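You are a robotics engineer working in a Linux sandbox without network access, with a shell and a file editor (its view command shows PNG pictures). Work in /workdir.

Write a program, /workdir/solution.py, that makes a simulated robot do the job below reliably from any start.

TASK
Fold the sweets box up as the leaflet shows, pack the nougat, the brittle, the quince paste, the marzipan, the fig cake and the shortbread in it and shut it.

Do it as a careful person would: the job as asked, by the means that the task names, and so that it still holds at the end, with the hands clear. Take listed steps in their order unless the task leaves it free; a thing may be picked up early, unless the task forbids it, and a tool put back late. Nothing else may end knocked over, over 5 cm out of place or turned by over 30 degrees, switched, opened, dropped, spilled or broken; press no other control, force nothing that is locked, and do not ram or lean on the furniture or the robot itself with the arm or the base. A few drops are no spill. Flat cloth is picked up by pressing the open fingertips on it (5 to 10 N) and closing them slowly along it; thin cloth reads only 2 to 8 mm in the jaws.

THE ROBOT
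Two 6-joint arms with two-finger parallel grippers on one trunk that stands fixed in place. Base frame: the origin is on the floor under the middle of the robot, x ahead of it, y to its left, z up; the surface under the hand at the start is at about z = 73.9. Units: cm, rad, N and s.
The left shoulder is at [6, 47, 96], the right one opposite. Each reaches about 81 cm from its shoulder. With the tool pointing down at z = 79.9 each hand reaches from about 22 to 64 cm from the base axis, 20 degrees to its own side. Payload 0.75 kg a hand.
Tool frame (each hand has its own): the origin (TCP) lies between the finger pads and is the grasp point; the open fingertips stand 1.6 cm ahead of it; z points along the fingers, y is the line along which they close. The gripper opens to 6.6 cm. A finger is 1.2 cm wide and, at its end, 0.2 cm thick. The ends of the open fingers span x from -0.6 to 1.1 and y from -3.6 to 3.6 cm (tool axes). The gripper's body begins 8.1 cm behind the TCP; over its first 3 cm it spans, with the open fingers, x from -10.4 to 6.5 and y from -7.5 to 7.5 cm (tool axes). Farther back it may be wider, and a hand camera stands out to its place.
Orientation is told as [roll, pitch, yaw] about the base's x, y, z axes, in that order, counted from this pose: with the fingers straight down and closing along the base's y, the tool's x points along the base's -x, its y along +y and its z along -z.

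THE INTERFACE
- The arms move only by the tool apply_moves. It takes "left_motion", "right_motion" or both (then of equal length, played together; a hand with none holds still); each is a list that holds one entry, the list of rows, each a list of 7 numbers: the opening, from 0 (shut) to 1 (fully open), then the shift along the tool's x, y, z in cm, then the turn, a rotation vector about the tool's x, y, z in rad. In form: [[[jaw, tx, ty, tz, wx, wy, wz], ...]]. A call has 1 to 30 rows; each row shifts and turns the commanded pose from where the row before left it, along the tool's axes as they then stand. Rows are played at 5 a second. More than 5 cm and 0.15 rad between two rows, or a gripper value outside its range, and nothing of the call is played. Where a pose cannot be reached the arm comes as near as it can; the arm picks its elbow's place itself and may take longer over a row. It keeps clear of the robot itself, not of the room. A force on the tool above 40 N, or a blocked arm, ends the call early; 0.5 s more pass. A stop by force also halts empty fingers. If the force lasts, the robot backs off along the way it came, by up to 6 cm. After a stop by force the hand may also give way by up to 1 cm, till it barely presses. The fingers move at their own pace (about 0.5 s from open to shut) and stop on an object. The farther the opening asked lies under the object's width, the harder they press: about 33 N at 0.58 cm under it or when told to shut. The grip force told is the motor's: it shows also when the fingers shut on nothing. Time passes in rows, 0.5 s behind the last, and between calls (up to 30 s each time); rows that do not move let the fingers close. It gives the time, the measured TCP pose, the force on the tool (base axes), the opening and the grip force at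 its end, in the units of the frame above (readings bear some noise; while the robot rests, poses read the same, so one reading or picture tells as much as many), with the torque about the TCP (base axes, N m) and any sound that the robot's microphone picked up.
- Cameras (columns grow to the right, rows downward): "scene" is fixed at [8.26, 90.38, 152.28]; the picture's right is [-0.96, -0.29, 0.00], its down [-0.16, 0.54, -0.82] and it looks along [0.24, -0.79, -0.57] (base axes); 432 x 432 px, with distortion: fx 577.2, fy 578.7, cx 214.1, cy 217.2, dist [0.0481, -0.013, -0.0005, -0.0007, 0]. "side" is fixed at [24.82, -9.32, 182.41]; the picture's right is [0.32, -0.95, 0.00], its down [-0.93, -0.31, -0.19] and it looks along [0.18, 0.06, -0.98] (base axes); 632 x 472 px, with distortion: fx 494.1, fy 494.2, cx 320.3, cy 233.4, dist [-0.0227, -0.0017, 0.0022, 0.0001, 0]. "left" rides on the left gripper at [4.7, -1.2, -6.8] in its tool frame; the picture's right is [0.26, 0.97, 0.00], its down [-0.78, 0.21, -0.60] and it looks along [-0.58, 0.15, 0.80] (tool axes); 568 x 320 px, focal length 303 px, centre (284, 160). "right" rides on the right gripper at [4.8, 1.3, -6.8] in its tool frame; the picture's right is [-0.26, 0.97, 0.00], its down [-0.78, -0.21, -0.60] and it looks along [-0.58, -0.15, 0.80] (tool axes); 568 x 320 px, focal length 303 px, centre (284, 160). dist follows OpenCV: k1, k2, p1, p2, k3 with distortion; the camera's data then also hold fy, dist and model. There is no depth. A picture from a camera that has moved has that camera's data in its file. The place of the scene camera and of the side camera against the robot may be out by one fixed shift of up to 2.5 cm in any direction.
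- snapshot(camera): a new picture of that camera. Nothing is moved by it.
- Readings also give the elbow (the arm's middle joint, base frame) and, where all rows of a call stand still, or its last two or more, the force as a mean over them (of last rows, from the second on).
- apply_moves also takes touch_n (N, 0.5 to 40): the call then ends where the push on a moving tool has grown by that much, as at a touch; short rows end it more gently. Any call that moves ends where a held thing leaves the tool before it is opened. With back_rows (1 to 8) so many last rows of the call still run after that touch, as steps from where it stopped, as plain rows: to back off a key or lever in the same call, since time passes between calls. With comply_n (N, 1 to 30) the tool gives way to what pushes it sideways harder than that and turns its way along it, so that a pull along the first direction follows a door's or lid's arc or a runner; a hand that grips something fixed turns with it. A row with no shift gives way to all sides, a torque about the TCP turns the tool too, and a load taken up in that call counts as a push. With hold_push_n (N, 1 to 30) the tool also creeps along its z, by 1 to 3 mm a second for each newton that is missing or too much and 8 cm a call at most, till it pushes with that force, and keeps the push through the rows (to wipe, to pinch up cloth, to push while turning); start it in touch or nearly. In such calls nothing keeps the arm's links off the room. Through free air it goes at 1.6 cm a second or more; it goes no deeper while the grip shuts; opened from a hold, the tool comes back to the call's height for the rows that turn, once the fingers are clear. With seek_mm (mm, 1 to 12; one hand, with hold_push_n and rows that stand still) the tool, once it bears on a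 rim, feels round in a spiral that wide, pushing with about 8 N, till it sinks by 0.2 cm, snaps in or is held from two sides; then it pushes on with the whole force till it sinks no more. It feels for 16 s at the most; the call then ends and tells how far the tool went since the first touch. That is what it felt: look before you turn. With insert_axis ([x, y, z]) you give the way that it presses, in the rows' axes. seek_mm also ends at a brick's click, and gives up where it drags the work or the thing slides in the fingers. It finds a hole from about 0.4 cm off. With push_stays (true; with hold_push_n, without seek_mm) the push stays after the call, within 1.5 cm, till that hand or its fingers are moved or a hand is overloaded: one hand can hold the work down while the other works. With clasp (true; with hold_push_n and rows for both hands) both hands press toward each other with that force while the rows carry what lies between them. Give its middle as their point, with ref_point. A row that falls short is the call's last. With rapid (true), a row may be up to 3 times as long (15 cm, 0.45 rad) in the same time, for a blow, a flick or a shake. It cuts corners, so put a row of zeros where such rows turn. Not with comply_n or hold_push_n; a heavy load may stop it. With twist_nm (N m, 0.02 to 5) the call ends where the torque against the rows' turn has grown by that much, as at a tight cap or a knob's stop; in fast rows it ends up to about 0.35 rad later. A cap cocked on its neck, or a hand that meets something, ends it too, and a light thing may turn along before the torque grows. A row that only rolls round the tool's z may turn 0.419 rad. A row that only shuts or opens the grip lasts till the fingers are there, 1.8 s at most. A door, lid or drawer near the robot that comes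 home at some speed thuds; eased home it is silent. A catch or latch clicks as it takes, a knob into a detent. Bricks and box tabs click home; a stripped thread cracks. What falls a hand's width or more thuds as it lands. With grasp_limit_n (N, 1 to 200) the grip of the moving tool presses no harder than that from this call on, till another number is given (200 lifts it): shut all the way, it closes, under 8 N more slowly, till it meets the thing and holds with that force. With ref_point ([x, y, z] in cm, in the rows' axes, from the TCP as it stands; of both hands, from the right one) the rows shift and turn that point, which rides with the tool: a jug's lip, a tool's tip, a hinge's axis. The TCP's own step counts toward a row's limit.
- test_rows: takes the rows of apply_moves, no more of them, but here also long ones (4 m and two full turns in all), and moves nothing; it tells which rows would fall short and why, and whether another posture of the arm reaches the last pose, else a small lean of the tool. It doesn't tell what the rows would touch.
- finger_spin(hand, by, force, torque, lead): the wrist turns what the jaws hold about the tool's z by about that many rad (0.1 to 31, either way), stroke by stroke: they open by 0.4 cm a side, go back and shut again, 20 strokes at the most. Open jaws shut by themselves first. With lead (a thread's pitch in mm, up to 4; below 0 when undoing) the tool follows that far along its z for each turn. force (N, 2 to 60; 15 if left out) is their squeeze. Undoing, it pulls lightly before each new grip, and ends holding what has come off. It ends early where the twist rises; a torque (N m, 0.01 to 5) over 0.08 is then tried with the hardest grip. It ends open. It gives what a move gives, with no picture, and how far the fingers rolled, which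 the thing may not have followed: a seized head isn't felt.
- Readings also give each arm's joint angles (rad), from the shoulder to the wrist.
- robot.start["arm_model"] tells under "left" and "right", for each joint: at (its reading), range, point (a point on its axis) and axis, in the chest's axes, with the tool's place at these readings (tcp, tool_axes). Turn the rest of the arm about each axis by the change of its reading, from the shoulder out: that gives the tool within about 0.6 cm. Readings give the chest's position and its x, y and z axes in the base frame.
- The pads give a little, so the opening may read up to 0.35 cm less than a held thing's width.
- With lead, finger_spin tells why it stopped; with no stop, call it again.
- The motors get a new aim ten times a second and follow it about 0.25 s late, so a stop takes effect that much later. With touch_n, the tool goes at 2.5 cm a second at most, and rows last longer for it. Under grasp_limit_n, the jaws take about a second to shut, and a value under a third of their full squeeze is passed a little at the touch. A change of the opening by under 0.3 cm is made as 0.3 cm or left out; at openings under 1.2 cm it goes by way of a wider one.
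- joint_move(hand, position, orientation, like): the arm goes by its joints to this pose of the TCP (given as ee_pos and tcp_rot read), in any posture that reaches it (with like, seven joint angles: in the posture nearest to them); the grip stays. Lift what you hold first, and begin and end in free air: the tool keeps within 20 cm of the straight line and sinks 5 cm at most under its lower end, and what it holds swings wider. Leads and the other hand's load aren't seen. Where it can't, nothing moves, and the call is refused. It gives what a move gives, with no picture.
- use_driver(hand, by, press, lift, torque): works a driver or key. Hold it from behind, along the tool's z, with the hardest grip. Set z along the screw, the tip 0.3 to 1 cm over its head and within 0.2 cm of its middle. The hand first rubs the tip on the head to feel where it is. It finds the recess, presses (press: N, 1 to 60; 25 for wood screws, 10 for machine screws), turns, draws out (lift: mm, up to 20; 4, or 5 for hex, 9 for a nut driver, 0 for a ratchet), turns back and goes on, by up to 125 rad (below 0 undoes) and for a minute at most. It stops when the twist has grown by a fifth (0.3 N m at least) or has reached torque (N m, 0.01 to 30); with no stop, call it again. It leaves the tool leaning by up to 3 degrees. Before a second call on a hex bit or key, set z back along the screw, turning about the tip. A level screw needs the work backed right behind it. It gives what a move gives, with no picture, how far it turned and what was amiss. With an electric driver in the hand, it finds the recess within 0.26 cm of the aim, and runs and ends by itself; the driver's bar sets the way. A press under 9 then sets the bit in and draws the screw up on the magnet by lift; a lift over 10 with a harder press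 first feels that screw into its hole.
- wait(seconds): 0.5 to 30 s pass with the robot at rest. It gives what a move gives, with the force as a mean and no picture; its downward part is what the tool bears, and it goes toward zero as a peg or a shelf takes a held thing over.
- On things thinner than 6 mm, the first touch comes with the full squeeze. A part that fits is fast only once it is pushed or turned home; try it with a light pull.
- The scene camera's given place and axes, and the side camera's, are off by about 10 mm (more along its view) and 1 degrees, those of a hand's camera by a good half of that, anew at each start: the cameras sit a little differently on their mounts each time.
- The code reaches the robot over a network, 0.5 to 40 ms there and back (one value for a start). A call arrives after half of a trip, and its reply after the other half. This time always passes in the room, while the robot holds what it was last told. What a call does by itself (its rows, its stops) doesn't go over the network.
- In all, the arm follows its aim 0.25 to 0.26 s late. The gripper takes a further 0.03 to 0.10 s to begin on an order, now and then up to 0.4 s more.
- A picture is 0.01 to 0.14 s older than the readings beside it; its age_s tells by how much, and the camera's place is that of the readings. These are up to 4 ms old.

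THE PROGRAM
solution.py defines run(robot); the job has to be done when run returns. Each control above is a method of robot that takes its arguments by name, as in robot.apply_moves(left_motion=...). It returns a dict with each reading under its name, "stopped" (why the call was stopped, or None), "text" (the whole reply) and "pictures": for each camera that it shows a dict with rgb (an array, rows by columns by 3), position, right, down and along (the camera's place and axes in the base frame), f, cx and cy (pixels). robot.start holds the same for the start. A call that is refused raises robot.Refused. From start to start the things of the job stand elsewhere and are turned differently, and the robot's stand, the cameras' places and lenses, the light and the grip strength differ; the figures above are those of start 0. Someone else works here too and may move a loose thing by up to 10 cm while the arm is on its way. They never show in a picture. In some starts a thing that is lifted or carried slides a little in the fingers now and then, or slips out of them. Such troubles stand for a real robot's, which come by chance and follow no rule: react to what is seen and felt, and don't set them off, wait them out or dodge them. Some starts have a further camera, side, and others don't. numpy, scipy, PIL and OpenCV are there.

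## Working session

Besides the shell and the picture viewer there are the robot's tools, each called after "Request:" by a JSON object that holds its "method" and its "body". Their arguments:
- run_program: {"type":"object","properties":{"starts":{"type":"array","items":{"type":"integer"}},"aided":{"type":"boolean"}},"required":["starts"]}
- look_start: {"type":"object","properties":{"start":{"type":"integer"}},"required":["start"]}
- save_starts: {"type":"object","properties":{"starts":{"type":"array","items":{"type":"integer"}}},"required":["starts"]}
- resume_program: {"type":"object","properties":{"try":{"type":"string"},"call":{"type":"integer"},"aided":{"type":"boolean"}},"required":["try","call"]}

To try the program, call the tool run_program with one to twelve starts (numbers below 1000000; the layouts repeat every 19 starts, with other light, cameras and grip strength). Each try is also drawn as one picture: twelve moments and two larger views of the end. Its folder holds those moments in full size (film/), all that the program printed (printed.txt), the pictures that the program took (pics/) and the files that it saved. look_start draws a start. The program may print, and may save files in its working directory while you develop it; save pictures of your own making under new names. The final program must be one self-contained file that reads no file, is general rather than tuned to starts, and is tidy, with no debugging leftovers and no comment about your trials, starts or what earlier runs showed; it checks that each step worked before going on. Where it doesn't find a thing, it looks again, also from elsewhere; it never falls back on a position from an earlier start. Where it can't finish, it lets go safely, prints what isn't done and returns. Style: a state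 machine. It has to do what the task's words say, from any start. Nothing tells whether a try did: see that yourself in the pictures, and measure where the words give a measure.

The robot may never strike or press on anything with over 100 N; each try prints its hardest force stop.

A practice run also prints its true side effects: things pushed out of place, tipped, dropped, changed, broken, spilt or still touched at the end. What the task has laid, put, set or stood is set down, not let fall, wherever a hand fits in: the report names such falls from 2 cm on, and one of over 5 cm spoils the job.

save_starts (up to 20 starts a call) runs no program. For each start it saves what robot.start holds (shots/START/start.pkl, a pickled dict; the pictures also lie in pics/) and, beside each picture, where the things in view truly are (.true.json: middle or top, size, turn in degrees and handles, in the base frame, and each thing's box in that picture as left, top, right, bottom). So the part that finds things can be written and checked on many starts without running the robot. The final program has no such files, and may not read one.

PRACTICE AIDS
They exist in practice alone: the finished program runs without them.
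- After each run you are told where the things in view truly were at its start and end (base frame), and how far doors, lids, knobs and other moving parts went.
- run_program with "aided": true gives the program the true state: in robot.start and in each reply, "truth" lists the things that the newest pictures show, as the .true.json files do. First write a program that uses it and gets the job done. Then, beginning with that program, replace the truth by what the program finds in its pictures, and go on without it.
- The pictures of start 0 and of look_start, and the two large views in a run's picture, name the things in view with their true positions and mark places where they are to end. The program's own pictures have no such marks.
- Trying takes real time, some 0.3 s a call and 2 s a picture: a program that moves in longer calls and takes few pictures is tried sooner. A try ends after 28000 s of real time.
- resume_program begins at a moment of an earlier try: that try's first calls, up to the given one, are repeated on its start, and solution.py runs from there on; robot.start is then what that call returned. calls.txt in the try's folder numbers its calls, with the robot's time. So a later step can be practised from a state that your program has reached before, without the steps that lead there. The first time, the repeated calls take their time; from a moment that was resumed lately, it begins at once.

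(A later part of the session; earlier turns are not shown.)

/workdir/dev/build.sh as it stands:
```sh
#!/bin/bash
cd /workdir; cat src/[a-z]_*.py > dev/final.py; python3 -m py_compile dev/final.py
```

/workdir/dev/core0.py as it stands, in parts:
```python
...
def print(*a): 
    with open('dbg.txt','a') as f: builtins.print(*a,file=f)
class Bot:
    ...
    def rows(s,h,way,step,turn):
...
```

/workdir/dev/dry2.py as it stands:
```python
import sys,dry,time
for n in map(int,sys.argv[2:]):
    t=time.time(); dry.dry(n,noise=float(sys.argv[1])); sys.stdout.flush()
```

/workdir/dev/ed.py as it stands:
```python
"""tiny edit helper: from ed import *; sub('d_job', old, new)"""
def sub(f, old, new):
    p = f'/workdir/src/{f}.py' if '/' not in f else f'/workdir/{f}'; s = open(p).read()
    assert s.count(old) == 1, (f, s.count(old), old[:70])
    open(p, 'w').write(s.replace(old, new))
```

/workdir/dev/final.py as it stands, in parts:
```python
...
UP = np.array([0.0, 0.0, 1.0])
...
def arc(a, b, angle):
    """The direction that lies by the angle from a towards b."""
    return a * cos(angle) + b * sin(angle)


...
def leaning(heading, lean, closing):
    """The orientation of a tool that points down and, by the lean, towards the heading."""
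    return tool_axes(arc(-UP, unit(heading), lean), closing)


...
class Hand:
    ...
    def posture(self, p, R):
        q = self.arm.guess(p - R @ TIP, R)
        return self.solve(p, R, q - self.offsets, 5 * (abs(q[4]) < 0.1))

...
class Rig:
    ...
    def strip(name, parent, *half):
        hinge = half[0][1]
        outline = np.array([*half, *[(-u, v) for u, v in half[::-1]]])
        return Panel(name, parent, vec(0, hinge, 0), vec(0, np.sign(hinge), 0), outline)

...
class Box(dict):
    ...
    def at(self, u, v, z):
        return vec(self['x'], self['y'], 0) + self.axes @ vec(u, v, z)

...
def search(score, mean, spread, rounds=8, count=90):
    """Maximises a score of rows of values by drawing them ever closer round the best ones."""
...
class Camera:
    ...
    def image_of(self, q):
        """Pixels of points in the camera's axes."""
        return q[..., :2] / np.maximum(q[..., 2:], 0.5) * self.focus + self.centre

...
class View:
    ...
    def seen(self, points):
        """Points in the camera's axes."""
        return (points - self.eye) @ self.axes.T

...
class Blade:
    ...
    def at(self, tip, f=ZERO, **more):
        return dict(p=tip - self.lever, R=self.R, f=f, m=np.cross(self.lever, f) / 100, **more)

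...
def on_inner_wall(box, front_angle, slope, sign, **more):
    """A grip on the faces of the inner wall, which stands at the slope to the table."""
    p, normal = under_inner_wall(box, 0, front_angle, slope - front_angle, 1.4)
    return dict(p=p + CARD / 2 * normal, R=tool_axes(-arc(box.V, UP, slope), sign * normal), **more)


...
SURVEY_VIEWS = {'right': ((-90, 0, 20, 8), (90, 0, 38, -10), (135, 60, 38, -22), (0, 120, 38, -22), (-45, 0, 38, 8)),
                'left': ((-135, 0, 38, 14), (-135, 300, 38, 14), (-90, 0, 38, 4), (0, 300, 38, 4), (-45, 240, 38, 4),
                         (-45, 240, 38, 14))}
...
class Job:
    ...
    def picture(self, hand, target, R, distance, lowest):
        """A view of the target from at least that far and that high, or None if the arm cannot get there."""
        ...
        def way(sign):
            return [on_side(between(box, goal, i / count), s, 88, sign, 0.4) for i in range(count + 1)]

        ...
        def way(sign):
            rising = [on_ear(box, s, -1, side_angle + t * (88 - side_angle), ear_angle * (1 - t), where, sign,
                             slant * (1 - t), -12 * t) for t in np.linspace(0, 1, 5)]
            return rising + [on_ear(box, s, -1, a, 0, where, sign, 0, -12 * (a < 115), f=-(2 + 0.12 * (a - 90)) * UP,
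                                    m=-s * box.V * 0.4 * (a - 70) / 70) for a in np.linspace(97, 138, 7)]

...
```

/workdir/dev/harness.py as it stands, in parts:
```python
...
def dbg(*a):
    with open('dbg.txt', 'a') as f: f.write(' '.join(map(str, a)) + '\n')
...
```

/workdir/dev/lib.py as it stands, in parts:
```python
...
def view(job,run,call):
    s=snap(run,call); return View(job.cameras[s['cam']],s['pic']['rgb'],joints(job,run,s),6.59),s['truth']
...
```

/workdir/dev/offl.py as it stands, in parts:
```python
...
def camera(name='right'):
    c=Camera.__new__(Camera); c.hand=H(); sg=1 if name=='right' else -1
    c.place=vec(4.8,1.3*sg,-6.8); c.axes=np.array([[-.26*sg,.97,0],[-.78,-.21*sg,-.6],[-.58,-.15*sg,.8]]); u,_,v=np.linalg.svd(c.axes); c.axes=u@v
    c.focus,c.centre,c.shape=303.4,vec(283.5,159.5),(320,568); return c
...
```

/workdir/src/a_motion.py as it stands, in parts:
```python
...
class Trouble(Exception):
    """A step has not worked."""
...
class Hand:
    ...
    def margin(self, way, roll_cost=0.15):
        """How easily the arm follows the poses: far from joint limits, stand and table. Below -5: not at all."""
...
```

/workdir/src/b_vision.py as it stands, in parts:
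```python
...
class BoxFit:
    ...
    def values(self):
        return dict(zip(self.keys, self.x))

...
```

```bash
cd /workdir/dev; python3 - <<'E'
from ed import sub
sub('d_job','''        slope = next((slope for slope in (62, 66, 70) if max(hand.margin(way((s, slope))[:2]) for s in (1, -1)) > 0.03), 74)
''','''        def eased(slope):
            ways = [way((sign, slope)) for sign in (1, -1)]
            return max(hand.margin(w[:2]) for w in ways) > 0.03 and max(hand.margin(w) for w in ways) > -5

        slope = next(filter(eased, (62, 66, 70)), 74)
''')
E
./build.sh; cd ..; python3 - <<'E'
import re,glob,numpy as np
for s in (1027,1028,1029,1030,1032,1034):
    print('##',s); st=''
    for l in open(f'runs/113_start{s}/dbg.txt'):
        if l.startswith('==='): st=l.split(')')[0][5:].replace("'",''); continue
        flag=False
        for m in re.finditer(r'e\[([^\]]*)\] F\[([^\]]*)\]',l):
            e=np.array(m[1].split(),float); F=np.array(m[2].split(),float)
            if 'seat_tabs' in l or 'press_home' in l: continue
            if np.linalg.norm(e)>2.0 or np.linalg.norm(F)>29: flag=True
        m=re.search(r'fit \d+ q([\d.]+) n\d+ d([\d.]+)',l)
        if m and (float(m[1])<0.7 or float(m[2])>4.5): flag=True
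        if 'REFUSED' in l or 'out of reach' in l: flag=True
        if flag: print(st,'|',re.sub(r' g[\d.]+','',l.strip())[:135])
E
```

```text
## 1027
turn_ear, near, back | fit 97 q0.88 n147 d16.6 x=41.6 y=-24.3 y=5.0 nbe=100.1 | TRUE
turn_ear, near, back | fit 99 q1.00 n160 d25.0 x=42.0 y=-24.3 y=4.9 nbe=100.1 | TRUE
turn_ear, near, back | fit 101 q0.89 n112 d25.0 x=41.4 y=-24.4 y=5.0 nbe=100.1 | TRUE
turn_ear, near, back | fit 103 q0.93 n183 d20.7 x=42.2 y=-24.4 y=4.6 nbe=105.2 | TRUE
turn_ear, near, front | fit 123 q0.92 n153 d12.1 x=41.5 y=-24.2 y=5.0 nfe=83.4 | TRUE
turn_ear, near, front | fit 125 q0.98 n166 d25.0 x=41.9 y=-24.4 y=5.0 nfe=83.4 | TRUE
raise_ear, far | 156 223s <genexpr>.pry r[13.  -9.2  4.1]e[-0.4  2.5  0.4] F[ 5  0 -3] j6.59
raise_ear, far | 164 233s <genexpr>.pry r[12.2 -8.9  3.5]e[-1.1  2.4 -0.2] F[ 4  0 -4] j6.59
raise_ear, far | 174 245s <genexpr>.pry r[12.5 -7.1  3.5]e[-1.   2.4 -0.2] F[ 2  0 -4] j6.59
raise_ear, far | fit 181 q0.91 n154 d25.0 x=35.0 y=-25.8 y=15.6 fbe=40.0 | TRUE
turn_ear, far, back | fit 209 q0.85 n138 d25.0 x=34.9 y=-25.6 y=14.6 fbe=91.0 | TRUE
tip, | 251 382s _run_code.tip r[ 7.4 -6.9 20.7]e[  0.2 -17.2  17.4] F[ 6  0 -2] j0.22
roll_in, | 320 485s fork.roll l[-5.3 10.1  0.8]e[-0.8  0.8 -1.8] F[  4 -10   7] j2.74
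pack, brittle | fit 521 q0.07 n12 d0.5 x=29.1 y=-14.7 y=2.6 | TRUE
pack, brittle | fit 527 q0.68 n160 d0.2 x=30.1 y=-32.1 y=-5.8 | TRUE
pack, shortbread | fit 629 q0.68 n144 d0.2 x=32.6 y=-14.7 y=14.3 | TRUE
check, | fit 671 q0.69 n209 d14.0 x=32.6 y=-14.0 y=17.3 bw=83.4 l=89.0 | TRUE
check, | fit 673 q0.69 n195 d1.2 x=32.2 y=-13.9 y=15.4 bw=83.7 l=95.1 | TRUE
## 1028
survey, | - joint_move REFUSED it found no way there; nothing moved
survey, | - joint_move REFUSED it found no way there; nothing moved
survey, | - joint_move REFUSED it found no way there; nothing moved
turn_ear, near, back | fit 93 q0.90 n148 d17.0 x=41.4 y=-24.4 y=6.2 nbe=94.6 | TRUE
turn_ear, near, back | fit 95 q0.99 n152 d24.8 x=41.5 y=-24.5 y=6.2 nbe=97.0 | TRUE
turn_ear, near, back | fit 97 q0.97 n137 d25.0 x=41.3 y=-24.5 y=6.2 nbe=97.0 | TRUE
turn_ear, near, back | fit 99 q0.94 n175 d19.0 x=41.7 y=-24.5 y=6.0 nbe=84.4 | TRUE
turn_ear, near, front | fit 119 q0.95 n135 d12.4 x=41.4 y=-24.5 y=5.8 nfe=86.4 | TRUE
turn_ear, near, front | fit 121 q0.98 n158 d25.0 x=41.4 y=-24.6 y=5.9 nfe=86.4 | TRUE
turn_ear, far, back | fit 183 q0.92 n148 d23.0 x=35.5 y=-25.5 y=15.0 fbe=101.4 | TRUE
tip, | 225 357s _run_code.tip r[ 7.5 -4.2 19.9]e[  0.4 -14.5  16.6] F[6 0 0] j0.19
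crease, | 266 420s _run_code.crease r[-1.1 12.8  0.9]e[-1.1 -1.  -1.8] F[-3 -3  6] j0.19
crease, | 267 424s _run_code.crease r[-1.1 12.9  0.9]e[-1.1 -1.  -1.8] F[-3 -3  8] j0.19
roll_in, | 291 458s fork.roll l[-4.9 10.5  1.6]e[-0.4  1.6 -2.7] F[-2  3  4] j3.49
## 1029
turn_ear, near, back | fit 94 q0.93 n141 d18.3 x=42.4 y=-23.8 y=5.3 nbe=94.0 | TRUE
turn_ear, near, back | fit 96 q0.99 n156 d19.6 x=42.4 y=-24.0 y=5.1 nbe=118.5 | TRUE
turn_ear, near, back | fit 98 q0.99 n139 d25.0 x=42.3 y=-23.8 y=5.1 nbe=118.5 | TRUE
turn_ear, near, back | fit 100 q0.92 n156 d21.1 x=42.2 y=-24.1 y=5.2 nbe=119.1 | TRUE
turn_ear, near, front | fit 118 q0.95 n131 d12.1 x=42.1 y=-23.7 y=4.5 nfe=88.6 | TRUE
turn_ear, near, front | fit 120 q0.97 n151 d25.0 x=42.2 y=-23.9 y=4.4 nfe=88.6 | TRUE
turn_ear, far, back | fit 182 q0.97 n150 d23.7 x=35.6 y=-25.4 y=16.0 fbe=98.2 | TRUE
tip, | 222 352s _run_code.tip r[ 7.4 -4.3 20.1]e[  0.3 -14.6  16.8] F[7 1 0] j0.2
crease, | fit 261 q0.84 n153 d6.2 x=38.8 y=-25.4 y=-1.0 fw=33.4 iw=-8.5 | TRUE
## 1030
turn_ear, near, back | fit 110 q0.94 n151 d17.0 x=41.3 y=-24.6 y=7.7 nbe=108.8 | TRUE
turn_ear, near, back | fit 112 q0.99 n153 d24.0 x=41.4 y=-24.7 y=7.4 nbe=113.8 | TRUE
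turn_ear, near, back | fit 114 q0.99 n129 d25.0 x=41.3 y=-24.5 y=7.5 nbe=113.8 | TRUE
turn_ear, near, back | fit 116 q0.83 n136 d23.8 x=41.5 y=-24.6 y=7.3 nbe=120.3 | TRUE
turn_ear, near, front | fit 136 q0.91 n147 d12.8 x=41.3 y=-24.8 y=7.8 nfe=80.5 | TRUE
turn_ear, near, front | fit 138 q0.99 n149 d25.0 x=41.5 y=-24.7 y=7.5 nfe=80.5 | TRUE
raise_ear, far | fit 177 q0.94 n131 d25.0 x=35.3 y=-25.6 y=15.9 fbe=40.0 | TRUE
turn_ear, far, back | fit 204 q0.92 n143 d24.7 x=35.4 y=-25.2 y=15.4 fbe=92.3 | TRUE
tip, | 246 384s _run_code.tip r[ 6.7 -6.7 20.7]e[ -0.3 -17.   17.4] F[ 5  0 -2] j0.22
roll_in, | fit 355 q0.77 n234 d15.0 x=34.4 y=-14.1 y=-2.3 fw=84.6 iw=73.0 | TRUE
press, near wing | 457 726s _run_code.press r[ -6.5 -26.    0.7]e[ 0.5  0.2 -0.2] F[-2 -1 30] j0.73
## 1032
turn_ear, near, back | fit 108 q0.91 n154 d21.1 x=42.3 y=-24.6 y=10.2 nbe=111.1 | TRUE
turn_ear, near, back | fit 110 q0.98 n163 d18.7 x=42.6 y=-24.5 y=10.2 nbe=114.5 | TRUE
turn_ear, near, back | fit 112 q0.92 n133 d25.0 x=42.6 y=-24.8 y=10.1 nbe=114.5 | TRUE
turn_ear, near, back | fit 114 q0.92 n135 d25.0 x=43.1 y=-24.8 y=10.1 nbe=114.5 | TRUE
turn_ear, near, front | fit 134 q0.89 n151 d7.4 x=42.1 y=-24.6 y=9.9 nfe=66.3 | TRUE
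turn_ear, near, front | fit 136 q0.98 n162 d25.0 x=42.5 y=-24.5 y=9.8 nfe=66.3 | TRUE
turn_ear, far, back | fit 201 q0.91 n176 d22.9 x=34.9 y=-25.5 y=14.7 fbe=102.3 | TRUE
tip, | 241 374s _run_code.tip r[ 7.4 -6.9 20.4]e[  0.3 -17.1  17. ] F[ 5  0 -1] j0.19
roll_in, | 342 522s roll_in.release r[6.5 9.3 4.9]e[-3.1  2.4 -2.6] F[ 12  26 -26] j0.0
roll_in, | 343 523s roll_in.rise r[6.5 9.3 4.9]e[-3.2  2.3 -9.1] F[ 0  0 -2] j0.0 stopped in row 2 (right hand): the force on the tool passed its 
roll_in, | 344 525s let_go.release r[6.9 8.1 7.2]e[-1.6  1.8  0.5] F[ 0  2 -5] j0.0
roll_in, | fit 352 q0.78 n220 d13.9 x=33.8 y=-14.8 y=-3.5 fw=84.2 iw=73.1 | TRUE
press, far wing | 429 668s _run_code.press r[  8.4 -24.6   3.1]e[0.8 0.2 1.2] F[-13  -4  30] j0.4
pack, shortbread | 570 882s _run_code.pack l[-5.1  4.9  1.1]e[-0.   0.6  0.4] F[-2  7  2] j3.9  left hand out of reach, approached as far as the arm can: 
pack, shortbread | !!! pack shortbread: apply_moves ended early: out of reach
## 1034
turn_ear, near, back | fit 92 q0.97 n169 d21.4 x=42.4 y=-24.1 y=6.9 nbe=110.6 | TRUE
turn_ear, near, back | fit 94 q0.97 n176 d16.2 x=42.6 y=-24.1 y=6.9 nbe=109.1 | TRUE
turn_ear, near, back | fit 96 q0.99 n147 d22.5 x=42.4 y=-24.1 y=6.9 nbe=113.5 | TRUE
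turn_ear, near, back | fit 98 q0.97 n145 d21.4 x=42.6 y=-24.1 y=6.6 nbe=120.6 | TRUE
turn_ear, near, front | fit 118 q0.95 n161 d7.8 x=42.1 y=-23.9 y=6.3 nfe=87.4 | TRUE
turn_ear, near, front | fit 120 q1.00 n177 d25.0 x=42.3 y=-24.1 y=6.3 nfe=87.4 | TRUE
raise_ear, far | fit 158 q0.94 n164 d25.0 x=35.3 y=-25.2 y=15.3 fbe=40.0 | TRUE
turn_ear, far, back | fit 186 q0.94 n174 d23.8 x=35.1 y=-25.1 y=14.7 fbe=93.4 | TRUE
tip, | 227 364s _run_code.tip r[ 7.4 -7.  20.6]e[  0.4 -17.3  17.3] F[ 6 -1 -1] j0.2
pack, nougat | 470 748s _run_code.pack l[ 0.6 19.5  4. ]e[-1.1 24.   0.6] F[-2  5  1] j3.65  left hand out of reach, approached as far as the arm can:
pack, nougat | !!! pack nougat: apply_moves ended early: out of reach
check, | fit 633 q0.67 n238 d1.1 x=33.1 y=-14.6 y=16.3 bw=83.7 l=92.4 | TRUE
```

```bash
cd /workdir; for s in 1027 1029 1032; do echo "## $s"; awk '/=== \(.shut/{f=1} f' runs/113_start$s/dbg.txt | grep -v "hover\|swing\|rise\|let_go" | sed 's/ g[0-9.]*//g' | cut -c1-170; done; for s in 1028 1030 1034; do awk '/=== \(.shut/{f=1} f' runs/113_start$s/dbg.txt | grep "fit\|lower_lid" | cut -c1-120; done
```

```text
## 1027
=== ('shut',) call 629 sim 961 real 2536 at 01:24:56 pics 80
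635 968s hold_down.press l[-0.1  8.7  5.4]e[-0.1 -0.   0. ] F[ 1 -3 15] j0.0 
   fit 637 q0.72 n252 d1.3 x=32.5 y=-14.9 y=14.0 bw=2.7 l=26.7 | TRUE  
643 981s _run_code.shut r[  0.9 -10.8   5. ]e[ 0.9 -0.2  0.7] F[ 5 -5  2] j0.0 
644 984s _run_code.shut r[ 0.7 -7.4  6.5]e[0.7 0.2 0.9] F[2 0 4] j6.52 
645 986s _run_code.shut l[-0.2 14.   6.8]e[-0.2 -0.  -0.2] F[ 2 -4 -4] j0.0 
646 987s <genexpr>.tuck r[ 0.4 -7.2  6.1]e[0.3 0.2 0.7] F[-3 -1  2] j6.59 
650 993s tuck.together l[0.3 7.7 5.3]e[ 0.3 -0.  -0.2] F[1 1 2] j0.0 r[ 0.3 -6.6  5.6]e[0.1 0.7 0.5] F[-2 -3  4] j6.59 
651 994s tuck.lower_lid r[ 0.3 -6.6  5.5]e[0.1 0.7 0.7] F[-1 -3  8] j6.59 
652 996s tuck.lower_lid r[ 0.3 -6.7  5.5]e[0.2 0.5 0.8] F[-5 -5 13] j6.55 
653 997s <genexpr>.tuck l[ 0.  11.1  7.7]e[ 0.1 -0.3 -0.2] F[ 1 -6 -4] j0.0 
654 998s tuck.lower_lid r[-0.1 -6.9  4.9]e[-0.1  0.3  0.2] F[-3 -1  2] j6.59 
658 1003s press_lid.press l[-0.2  7.7  5. ]e[-0.3  0.3 -0.5] F[ 1 -5 14] j0.0 
659 1012s <genexpr>.press_lid 
660 1013s <genexpr>.press_lid r[ 0.  -7.3  5.9]e[-0.   0.1  0.2] F[ 3  2 -3] j6.55 
661 1016s <genexpr>.press_lid l[-0.  19.1 15.5]e[-0.  -0.2  0.1] F[ 1 -4 -2] j0.0 
662 1020s <genexpr>.press_lid 
   fit 665 q0.73 n242 d1.0 x=32.4 y=-14.0 y=16.1 bw=83.9 l=96.4 | TRUE  
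666 1026s _run_code.shut r[ -0.6 -14.1  19.8]e[-0.3  0.   0.1] F[ 0  0 -3] j6.55 
=== ('check',) call 666 sim 1026 real 2729 at 01:28:09 pics 82
   fit 671 q0.69 n209 d14.0 x=32.6 y=-14.0 y=17.3 bw=83.4 l=89.0 | TRUE  
   fit 673 q0.69 n195 d1.2 x=32.2 y=-13.9 y=15.4 bw=83.7 l=95.1 | TRUE  
=== end call 674 sim 1036 real 2746 at 01:28:26
## 1029
=== ('shut',) call 543 sim 844 real 2244 at 01:20:04 pics 71
549 852s hold_down.press l[-0.1  8.8  5.1]e[-0.2  0.1 -0.3] F[ 1  0 13] j0.0 
   fit 551 q0.83 n261 d1.3 x=33.1 y=-14.3 y=15.9 bw=1.7 l=26.2 | TRUE  
557 864s _run_code.shut r[  0.7 -10.5   5.1]e[0.8 0.  0.8] F[ 4 -3  2] j0.0 
558 868s _run_code.shut r[ 0.8 -7.4  6.7]e[0.8 0.2 1. ] F[ 0 -1  4] j6.57 
559 869s _run_code.shut l[-0.1 13.8  7. ]e[-0.1 -0.2 -0. ] F[ 3 -4 -4] j0.0 
560 870s <genexpr>.tuck r[ 0.7 -7.3  6.3]e[0.7 0.2 1. ] F[-2 -2  3] j6.6 
563 876s tuck.together l[0.2 7.8 5.5]e[0.2 0.  0.1] F[1 0 2] j0.0 r[ 0.8 -7.1  6. ]e[0.7 0.3 1. ] F[-3 -8 15] j6.6 
564 877s tuck.lower_lid r[ 0.8 -7.   5.6]e[0.7 0.3 1. ] F[ 0 -4 13] j6.6 
565 878s <genexpr>.tuck l[-0.2 11.2  7.7]e[-0.1 -0.3 -0.1] F[ 1 -5 -3] j0.0 
566 880s tuck.lower_lid r[ 0.8 -7.   5.4]e[0.7 0.3 1. ] F[-1 -1 13] j6.6 
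570 884s press_lid.press l[-0.   7.9  4.6]e[-0.2  0.5 -0.8] F[ 4 -6 11] j0.0 
571 893s <genexpr>.press_lid 
572 894s <genexpr>.press_lid r[ 0.7 -7.2  6.3]e[0.6 0.3 1. ] F[4 2 7] j6.57 
573 897s <genexpr>.press_lid l[ 0.  19.2 15.6]e[ 0.  -0.1  0.2] F[ 2 -4 -2] j0.0 
574 902s <genexpr>.press_lid 
   fit 577 q0.85 n233 d0.9 x=33.3 y=-14.4 y=16.2 bw=86.0 l=93.3 | TRUE  
578 908s _run_code.shut r[ -0.3 -13.1  19.4]e[-0.1  0.   0.1] F[ 1  0 -2] j6.6 
=== ('check',) call 578 sim 908 real 2451 at 01:23:31 pics 73
   fit 583 q0.77 n261 d0.9 x=33.3 y=-14.5 y=16.4 bw=84.1 l=93.4 | TRUE  
=== end call 584 sim 917 real 2467 at 01:23:47
## 1032
=== ('shut',) call 576 sim 890 real 2372 at 01:21:00 pics 72
582 898s hold_down.press l[-0.1  8.7  5.1]e[-0.2 -0.  -0.3] F[ 0  2 16] j0.0 
   fit 584 q0.87 n279 d1.1 x=31.2 y=-15.0 y=13.6 bw=4.0 l=22.3 | TRUE  
590 911s _run_code.shut r[  0.3 -10.2   4.9]e[0.3 0.2 0.5] F[ 4 -2 -1] j0.0 
591 914s _run_code.shut r[ 0.1 -7.5  6.1]e[0.1 0.  0.4] F[ 1  0 -1] j6.56 
592 916s _run_code.shut l[-0.2 13.7  6.8]e[-0.1 -0.4 -0.2] F[ 2 -5 -3] j0.0 
593 917s <genexpr>.tuck r[ 0.1 -7.3  6. ]e[0.1 0.1 0.5] F[ 0  0 -1] j6.54 
597 923s tuck.together l[0.1 7.9 5.7]e[0.  0.1 0.3] F[-1 -1  2] j0.0 r[ 0.2 -6.7  5.9]e[0.  0.6 0.7] F[-2 -4  6] j6.56 
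598 924s tuck.lower_lid r[ 0.2 -6.6  5.6]e[0.1 0.6 0.8] F[-3 -4 11] j6.56 
599 926s <genexpr>.tuck l[-0.1 11.3  7.7]e[-0.1 -0.1 -0.1] F[ 2 -5 -4] j0.0 
600 927s tuck.lower_lid r[ 0.2 -6.9  5.2]e[0.1 0.3 0.7] F[-2 -1 10] j6.54 
604 932s press_lid.press l[0.1 7.9 4.8]e[-0.   0.6 -0.6] F[ 4 -5 13] j0.0 
605 940s <genexpr>.press_lid 
606 942s <genexpr>.press_lid r[ 0.  -7.3  5.9]e[0.  0.1 0.3] F[ 4  4 -2] j6.54 
607 944s <genexpr>.press_lid l[ 0.1 19.1 15.4]e[ 0.1 -0.3  0. ] F[ 2 -4 -2] j0.0 
608 949s <genexpr>.press_lid 
   fit 611 q0.81 n197 d1.2 x=31.6 y=-14.6 y=14.2 bw=84.3 l=94.1 | TRUE  
612 954s _run_code.shut r[ -0.8 -13.8  19.7]e[-0.2 -0.2  0.2] F[ 0  0 -4] j6.54 
=== ('check',) call 612 sim 954 real 2556 at 01:24:05 pics 74
   fit 617 q0.88 n218 d1.0 x=31.6 y=-14.6 y=14.2 bw=83.7 l=94.6 | TRUE  
=== end call 618 sim 963 real 2571 at 01:24:19
   fit 545 q0.84 n266 d1.3 x=33.2 y=-14.6 y=14.7 bw=1.5 l=26.0 | TRUE  
559 893s tuck.lower_lid r[ 0.1 -7.   5.4]e[0.  0.2 0.7] F[-4 -5 12] j6.59 g0.0 
561 896s tuck.lower_lid r[-0.1 -7.3  5. ]e[-0.1 -0.1  0.3] F[-2 -2  2] j6.59 g0.2 
   fit 572 q0.86 n204 d1.0 x=33.4 y=-14.3 y=14.8 bw=85.1 l=93.7 | TRUE  
   fit 578 q0.85 n223 d0.9 x=33.4 y=-14.3 y=15.0 bw=84.6 l=93.9 | TRUE  
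   fit 591 q0.74 n236 d1.3 x=32.9 y=-14.4 y=14.6 bw=2.7 l=23.1 | TRUE  
605 946s tuck.lower_lid r[ 0.3 -6.7  5.6]e[0.2 0.5 0.8] F[-5 -8 14] j6.55 g0.1 
607 948s tuck.lower_lid r[ 0.1 -6.8  5. ]e[0.  0.4 0.4] F[-3 -2  4] j6.59 g0.3 
   fit 618 q0.73 n254 d1.0 x=33.4 y=-13.6 y=15.0 bw=82.8 l=95.9 | TRUE  
   fit 624 q0.80 n241 d0.8 x=33.0 y=-13.5 y=15.0 bw=84.3 l=95.2 | TRUE  
   fit 600 q0.83 n271 d1.1 x=32.4 y=-14.9 y=16.0 bw=3.2 l=23.7 | TRUE  
614 951s tuck.lower_lid r[ 0.4 -6.9  5.4]e[0.3 0.4 0.5] F[-3 -4  8] j6.6 g0.0 
616 954s tuck.lower_lid r[ 0.3 -7.   4.8]e[0.2 0.2 0.1] F[-1 -2  2] j6.6 g0.3 
   fit 627 q0.70 n227 d1.9 x=33.1 y=-14.5 y=16.3 bw=84.2 l=103.9 | TRUE  
   fit 633 q0.67 n238 d1.1 x=33.1 y=-14.6 y=16.3 bw=83.7 l=92.4 | TRUE  
```

```bash
cd /workdir/dev; python3 - <<'E'
from ed import sub
sub('d_job','''        seen = False
        for azimuth, u, v in views:''','''        seen, faint = False, []
        for azimuth, u, v in views:''')
sub('d_job','''                    seen = True
                    break
        if not seen:
            raise Trouble('the box does not look as it should')
        return box
''','''                    seen = True
                    break
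                if slack == 1 and fit.quality > 0.53 and fit.matched > 100:
                    faint.append((fit, view))
        if not seen:
            if not faint:
                raise Trouble('the box does not look as it should')
            fit, self.view = max(faint, key=lambda pair: pair[0].quality)
            box.update(fit.values())
        return box
''')
E
./build.sh; awk 'length>120{print FILENAME": "FNR": "$0}' ../src/*.py; grep -n "class BoxFit" -A95 ../src/b_vision.py
```

```text
../src/a_motion.py: 289:         """Goes to a waypoint in free air by the joints; if the robot finds no way, by a detour through a higher posture."""
../src/b_vision.py: 315:         return self.view.camera.image_of(np.einsum('nij,nkj->nki', turns, self.view.seen(points)) + rows[:, None, -6:-3])
../src/d_job.py: 139:             own = [self.picture(hand, self.box.at(0, v, 0), leaning(arc(X, Y, heading), lean, arc(Y, -X, azimuth)), 28, 11)
../src/d_job.py: 280:         hand.move(at(-14.8, 0.45), at(-12.2, 1.3, 1), at(-10.9, 3, 1.5, 3), at(-9.6, 3.5, 1.5), {}, at(-15, 4), at(-17, 7))
../src/d_job.py: 385:         left.move(*way, blade.at(box.at(-3, 16, 7), n=3), blade.at(box.at(-3, 21, 7), n=2), blade.at(box.at(-3, 27, 13)),
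../src/d_job.py: 404:             p, R = on_inner_wall(box, front, front + box['inner wall'], sign)['p'], on_inner_wall(box, front, slope, sign)['R']
../src/d_job.py: 406:                     *[on_inner_wall(box, front, a, sign, m=0.25 * box.U, f=-3 * UP) for a in np.linspace(slope + 6, 146, 10)],
../src/d_job.py: 645:                   *[flat.grip(part, a, where, sign, f=ZERO) for a in np.linspace(bend - 7, rest + 2, 6)], grasp_limit_n=200)
../src/d_job.py: 725:             views = (self.picture(hand, found.p + UP, leaning(np.cross(closing, UP), lean, closing), 19, 8) for lean in (0, 12, 24))
../src/d_job.py: 759:                 hand.move(dict(p=hand.p + (way[-2]['p'] - hand.p) * UP), dict(way[0], p=way[0]['p'] + 6 * UP), dict(way[0], n=4))
../src/d_job.py: 763:         hand.move(dict(jaw=min(OPEN, gripped + 1), n=3), way[-2], dict(p=way[-2]['p'] + 24 * self.box.V + 4 * UP), grasp_limit_n=200)
283:class BoxFit:
284-    """Fits the box to one view: by the area of card first, then by the edges of its outline.
285-
286-    `spreads` names the values that may have changed, each with how far. The view itself may be off by a small
287-    shift and turn of the camera, the last six unknowns.
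288-    """
289-    FROM, TO, SHARE, PANEL = outline_samples()
290-
291-    def __init__(self, view, box, spreads, wobble=(0.05, 0.003)):
292-        self.view, self.keys = view, list(spreads)
293-        self.known = np.array([box[key] for key in BOX_KEYS])
294-        self.columns = [BOX_KEYS.index(key) for key in self.keys]
295-        self.expected = np.r_[self.known[self.columns], np.zeros(6)]
296-        self.spread = np.r_[list(spreads.values()), np.repeat(wobble, 3)]
297-        self.x = self.expected.copy()
298-        self.plan = Plan(view, box.at(0, -9, 0))
299-
300-    def faces(self, rows):
301-        states = np.tile(self.known, (len(rows), 1))
302-        states[:, self.columns] = rows[:, :len(self.keys)]
303-        back, lid = BOX_KEYS.index('back wall'), BOX_KEYS.index('lid')
304-        states[:, lid] = np.minimum(states[:, lid], 182 - states[:, back])
305-        return box_faces(states, self.view.eye)
306-
307-    def by_area(self, count=90):
308-        mean, spread = self.expected[:-6], self.spread[:-6]
309-        self.x[:-6] = search(lambda rows: self.plan.scores(self.faces(rows)) - (((rows - mean) / spread) ** 2).sum(1),
310-                             mean, spread, 9, count)
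311-        return self
312-
313-    def in_image(self, rows, points):
314-        turns = Rotation.from_rotvec(rows[:, -3:]).as_matrix()
315-        return self.view.camera.image_of(np.einsum('nij,nkj->nki', turns, self.view.seen(points)) + rows[:, None, -6:-3])
316-
317-    def outline(self, rows):
318-        corners = np.concatenate(self.faces(rows), axis=1)
319-        return self.in_image(rows, corners[:, self.FROM] * (1 - self.SHARE) + corners[:, self.TO] * self.SHARE)
320-
321-    def silhouette(self):
322-        """Which samples should show against the background, and their outward normals in the image."""
323-        def normals(corners, middles):
324-            along = corners[self.TO] - corners[self.FROM]
325-            out = along[:, ::-1] * vec(1, -1) / (norm(along, axis=1, keepdims=True) + 1e-9)
326-            return out * np.sign(((corners[self.FROM] - middles[self.PANEL]) * out).sum(1, keepdims=True))
327-
328-        rows = self.x[None]
329-        faces = self.faces(rows)
330-        corners, middles = np.hstack(faces)[0], np.array([face[0].mean(0) for face in faces])
331-        points = corners[self.FROM] * (1 - self.SHARE) + corners[self.TO] * self.SHARE
332-        beside = self.plan.cells(points) + 2 * normals(self.plan.cells(corners), self.plan.cells(middles))
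333-        shown = (pixels(next(self.plan.covers(faces)), beside, 0) == 0) & (self.view.seen(points)[:, 2] > 4)
334-        return shown, normals(self.in_image(rows, corners[None])[0], self.in_image(rows, middles[None])[0])
335-
336-    def edges(self, points, normals, reach):
337-        """How far along its normal each point has an edge from card to background, and whether it has one."""
338-        steps = np.arange(-reach - 4, reach + 4.1, 0.5)
339-        lines = points[:, None] + steps[:, None] * normals[:, None]
340-        slope = np.abs(np.gradient(pixels(self.view.colour[..., 1], lines), axis=1))[:, 8:-8]
341-        cardness = pixels(self.view.cardness, lines)
342-        inside, outside = cardness[:, :-16] + cardness[:, 3:-13], -cardness[:, 16:] - cardness[:, 13:-3]
343-        strength = slope * np.clip(np.minimum(inside, 2 * outside), 0, 1) * (1 - 0.4 * np.abs(steps[8:-8]) / reach)
344-        row, best = np.arange(len(points)), strength[:, 1:-1].argmax(1) + 1
345-        before, peak, after = (slope[row, best + i] for i in (-1, 0, 1))
346-        between = np.clip(0.5 * (before - after) / np.minimum(before - 2 * peak + after, -1e-6), -1, 1)
347-        return steps[8 + best] + 0.5 * between, strength[row, best] > 1.2
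348-
349-    def by_edges(self, reaches=(10, 7, 5, 3, 3)):
350-        nudges = np.diag(self.spread * 1e-3)
351-        for reach in reaches:
352-            (shown, normals), points = self.silhouette(), self.outline(np.vstack([self.x, self.x + nudges]))
353-            offsets, found = self.edges(points[0], normals, reach)
354-            used = shown & found
355-            J = ((points[1:, used] - points[0, used]) * normals[used]).sum(2).T / 1e-3
356-            step, noise = np.zeros(len(self.x)), max(0.7, reach / 5)
357-            for _ in range(5):
358-                weights = 0.3 / (noise ** 2 + (offsets[used] - J @ step) ** 2)
359-                self.information = J.T @ (weights[:, None] * J) + np.eye(len(step))
360-                pull = J.T @ (weights * offsets[used]) + (self.expected - self.x) / self.spread
361-                step = np.linalg.solve(self.information, pull)
362-            self.x = self.x + step * self.spread
363-        clear = np.all([np.abs(pixels(self.view.cardness, points[0] + d * normals)) > 0.25 for d in (-4, 4)], axis=0)
364-        self.matched = int((used & (np.abs(offsets) < 2)).sum())
365-        self.quality = self.matched / max(40, (shown & (clear | used)).sum())
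366-        return self
367-
368-    def values(self):
369-        return dict(zip(self.keys, self.x))
370-
371-    def covariance(self):
372-        return np.linalg.inv(self.information) * np.outer(self.spread, self.spread)
373-
374-    def doubt(self):
375-        """The largest standard error of the values."""
376-        return np.sqrt(np.diag(self.covariance())[:-6].max())
377-
378-
```

```bash
cd /workdir/dev; python3 - <<'E'
from ed import sub
sub('a_motion','"""Goes to a waypoint in free air by the joints; if the robot finds no way, by a detour through a higher posture."""','"""Goes to a waypoint in free air by the joints; if the robot finds no way, through a higher posture."""')
sub('b_vision','''        return self.view.camera.image_of(np.einsum('nij,nkj->nki', turns, self.view.seen(points)) + rows[:, None, -6:-3])
''','''        seen = np.einsum('nij,nkj->nki', turns, self.view.seen(points)) + rows[:, None, -6:-3]
        return self.view.camera.image_of(seen)
''')
sub('d_job','''            own = [self.picture(hand, self.box.at(0, v, 0), leaning(arc(X, Y, heading), lean, arc(Y, -X, azimuth)), 28, 11)
                   for azimuth, heading, lean, v in SURVEY_VIEWS[hand.name]]
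            own = [view for view in own if view]
''','''            aims = [(self.box.at(0, v, 0), leaning(arc(X, Y, heading), lean, arc(Y, -X, azimuth)))
                    for azimuth, heading, lean, v in SURVEY_VIEWS[hand.name]]
            own = list(filter(None, (self.picture(hand, target, R, 28, 11) for target, R in aims)))
''')
sub('d_job',"at(-9.6, 3.5, 1.5), {}, at(-15, 4), at(-17, 7))","at(-9.6, 3.5, 1.5), {},\n                  at(-15, 4), at(-17, 7))")
sub('d_job','''blade.at(box.at(-3, 21, 7), n=2), blade.at(box.at(-3, 27, 13)),
                  blade.at(box.at(-6, 45, 16)))''','''blade.at(box.at(-3, 21, 7), n=2),
                  blade.at(box.at(-3, 27, 13)), blade.at(box.at(-6, 45, 16)))''')
sub('d_job','''            p, R = on_inner_wall(box, front, front + box['inner wall'], sign)['p'], on_inner_wall(box, front, slope, sign)['R']
''','''            p = on_inner_wall(box, front, front + box['inner wall'], sign)['p']
            R = on_inner_wall(box, front, slope, sign)['R']
''')
sub('d_job','''m=0.25 * box.U, f=-3 * UP) for a in np.linspace(slope + 6, 146, 10)],''','''m=0.25 * box.U, f=-3 * UP)
                      for a in np.linspace(slope + 6, 146, 10)],''')
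sub('d_job','''np.linspace(bend - 7, rest + 2, 6)], grasp_limit_n=200)''','''np.linspace(bend - 7, rest + 2, 6)],
                  grasp_limit_n=200)''')
sub('d_job','''leaning(np.cross(closing, UP), lean, closing), 19, 8) for lean in (0, 12, 24))''','''leaning(np.cross(closing, UP), lean, closing), 19, 8)
                     for lean in (0, 12, 24))''')
sub('d_job','''dict(way[0], p=way[0]['p'] + 6 * UP), dict(way[0], n=4))''','''dict(way[0], p=way[0]['p'] + 6 * UP),
                          dict(way[0], n=4))''')
sub('d_job','''way[-2], dict(p=way[-2]['p'] + 24 * self.box.V + 4 * UP), grasp_limit_n=200)''','''way[-2], dict(p=way[-2]['p'] + 24 * self.box.V + 4 * UP),
                  grasp_limit_n=200)''')
E
./build.sh; awk 'length>120' final.py; export OMP_NUM_THREADS=1 OPENBLAS_NUM_THREADS=1; (python3 dry2.py 1.4 9 10 11 12 13 > /tmp/d1.txt 2>&1 & python3 dry2.py 1.4 14 15 16 17 18 > /tmp/d2.txt 2>&1; wait); grep -v leans /tmp/d1.txt /tmp/d2.txt; python3 -m pyflakes final.py 2>&1 | head; diff good_113.py final.py | grep -c '^[<>]'; cat t2.py | head -30
```

```text
/tmp/d1.txt:9 [ 41. -16.  32.] sim 871 calls 535 pics 69
/tmp/d1.txt:10 [ 39. -22. -14.] sim 826 calls 503 pics 66
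/tmp/d1.txt:11 [ 43. -22. -13.] sim 869 calls 530 pics 69
/tmp/d1.txt:12 [ 35. -22. -12.] sim 875 calls 537 pics 70
/tmp/d1.txt:13 [ 46. -22.   2.] sim 837 calls 508 pics 66
/tmp/d2.txt:14 [ 40. -16.   3.] sim 839 calls 512 pics 67
/tmp/d2.txt:15 [ 40. -14. -11.] sim 841 calls 512 pics 67
/tmp/d2.txt:16 [ 38. -20.  26.] sim 874 calls 533 pics 69
/tmp/d2.txt:17 [ 41. -15.   1.] sim 852 calls 519 pics 68
/tmp/d2.txt:18 [ 47. -15.   5.] sim 863 calls 526 pics 68
python3.13: No module named pyflakes
126
from lib import *
import re
from multiprocessing import Pool
def surveys(run):
    L=[(l.split()[1],int(re.search(r'call (\d+)',l).group(1))) for l in open(f'/workdir/runs/{run}/dbg.txt') if l.startswith('===')]
    return [(run,a[1],b[1]) for a,b in zip(L,L[1:]) if 'survey' in a[0]]
def do(a):
    run,lo,hi=a; job=load(run,0); ns=sorted(n for n in (int(p.split('/')[-1][:-4]) for p in glob.glob(f'/workdir/runs/{run}/snaps/*.pkl')) if lo<n<=hi)
    for n in ns[:2]:
        s=snap(run,n); h=getattr(job,s['cam']); h.joints=lambda q=joints(job,run,s):q; job.rig.call=lambda *a,**k:{'pictures':{s['cam']:s['pic']}}
        job.cameras[s['cam']]=Camera(getattr(job,s['cam']))
    v,T=view(job,run,ns[2]); views=[v]; job.cameras['right'].learn_card(views); v.refresh()
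    box=Box(**BoxFit(views[0], Box(x=42, y=-19), dict(x=7, y=7, yaw=25)).by_area(300).values()); first=box.pose
    for name in ('right','left'):
        own=[view(job,run,n)[0] for n in ns[3:] if snap(run,n)['cam']==name]
        job.cameras[name].learn_card(own); job.cameras[name].learn_mount(own); views+=own
    r=calibrate(views,box); b=T.get('sweets box')
    tp=np.r_[b['centre'][:2],b['yaw']%360-180] if b else np.zeros(3)
    return f"{run} {lo} {r} of {len(views)} first {(first-tp).round(1)} err {(box.pose-tp).round(2)} R{np.degrees(job.right.offsets).round(1)} card {job.cameras['right'].card} L{np.degrees(job.left.offsets).round(1)}"
if __name__=='__main__':
    cv2.setNumThreads(1)
    A=[s for r in sorted(glob.glob('/workdir/runs/1[01]*/dbg.txt')) for s in surveys(r.split('/')[-2]) if glob.glob(r[:-7]+'states/0.pkl')]
    with Pool(4) as p:
        for o in p.imap(do,A): print(o,flush=True)
```

```bash
cd /workdir; dev/build.sh; cp dev/final.py solution.py; cp dev/final.py dev/good_114.py; python3 -m py_compile solution.py && echo ok
```

```text
ok
```

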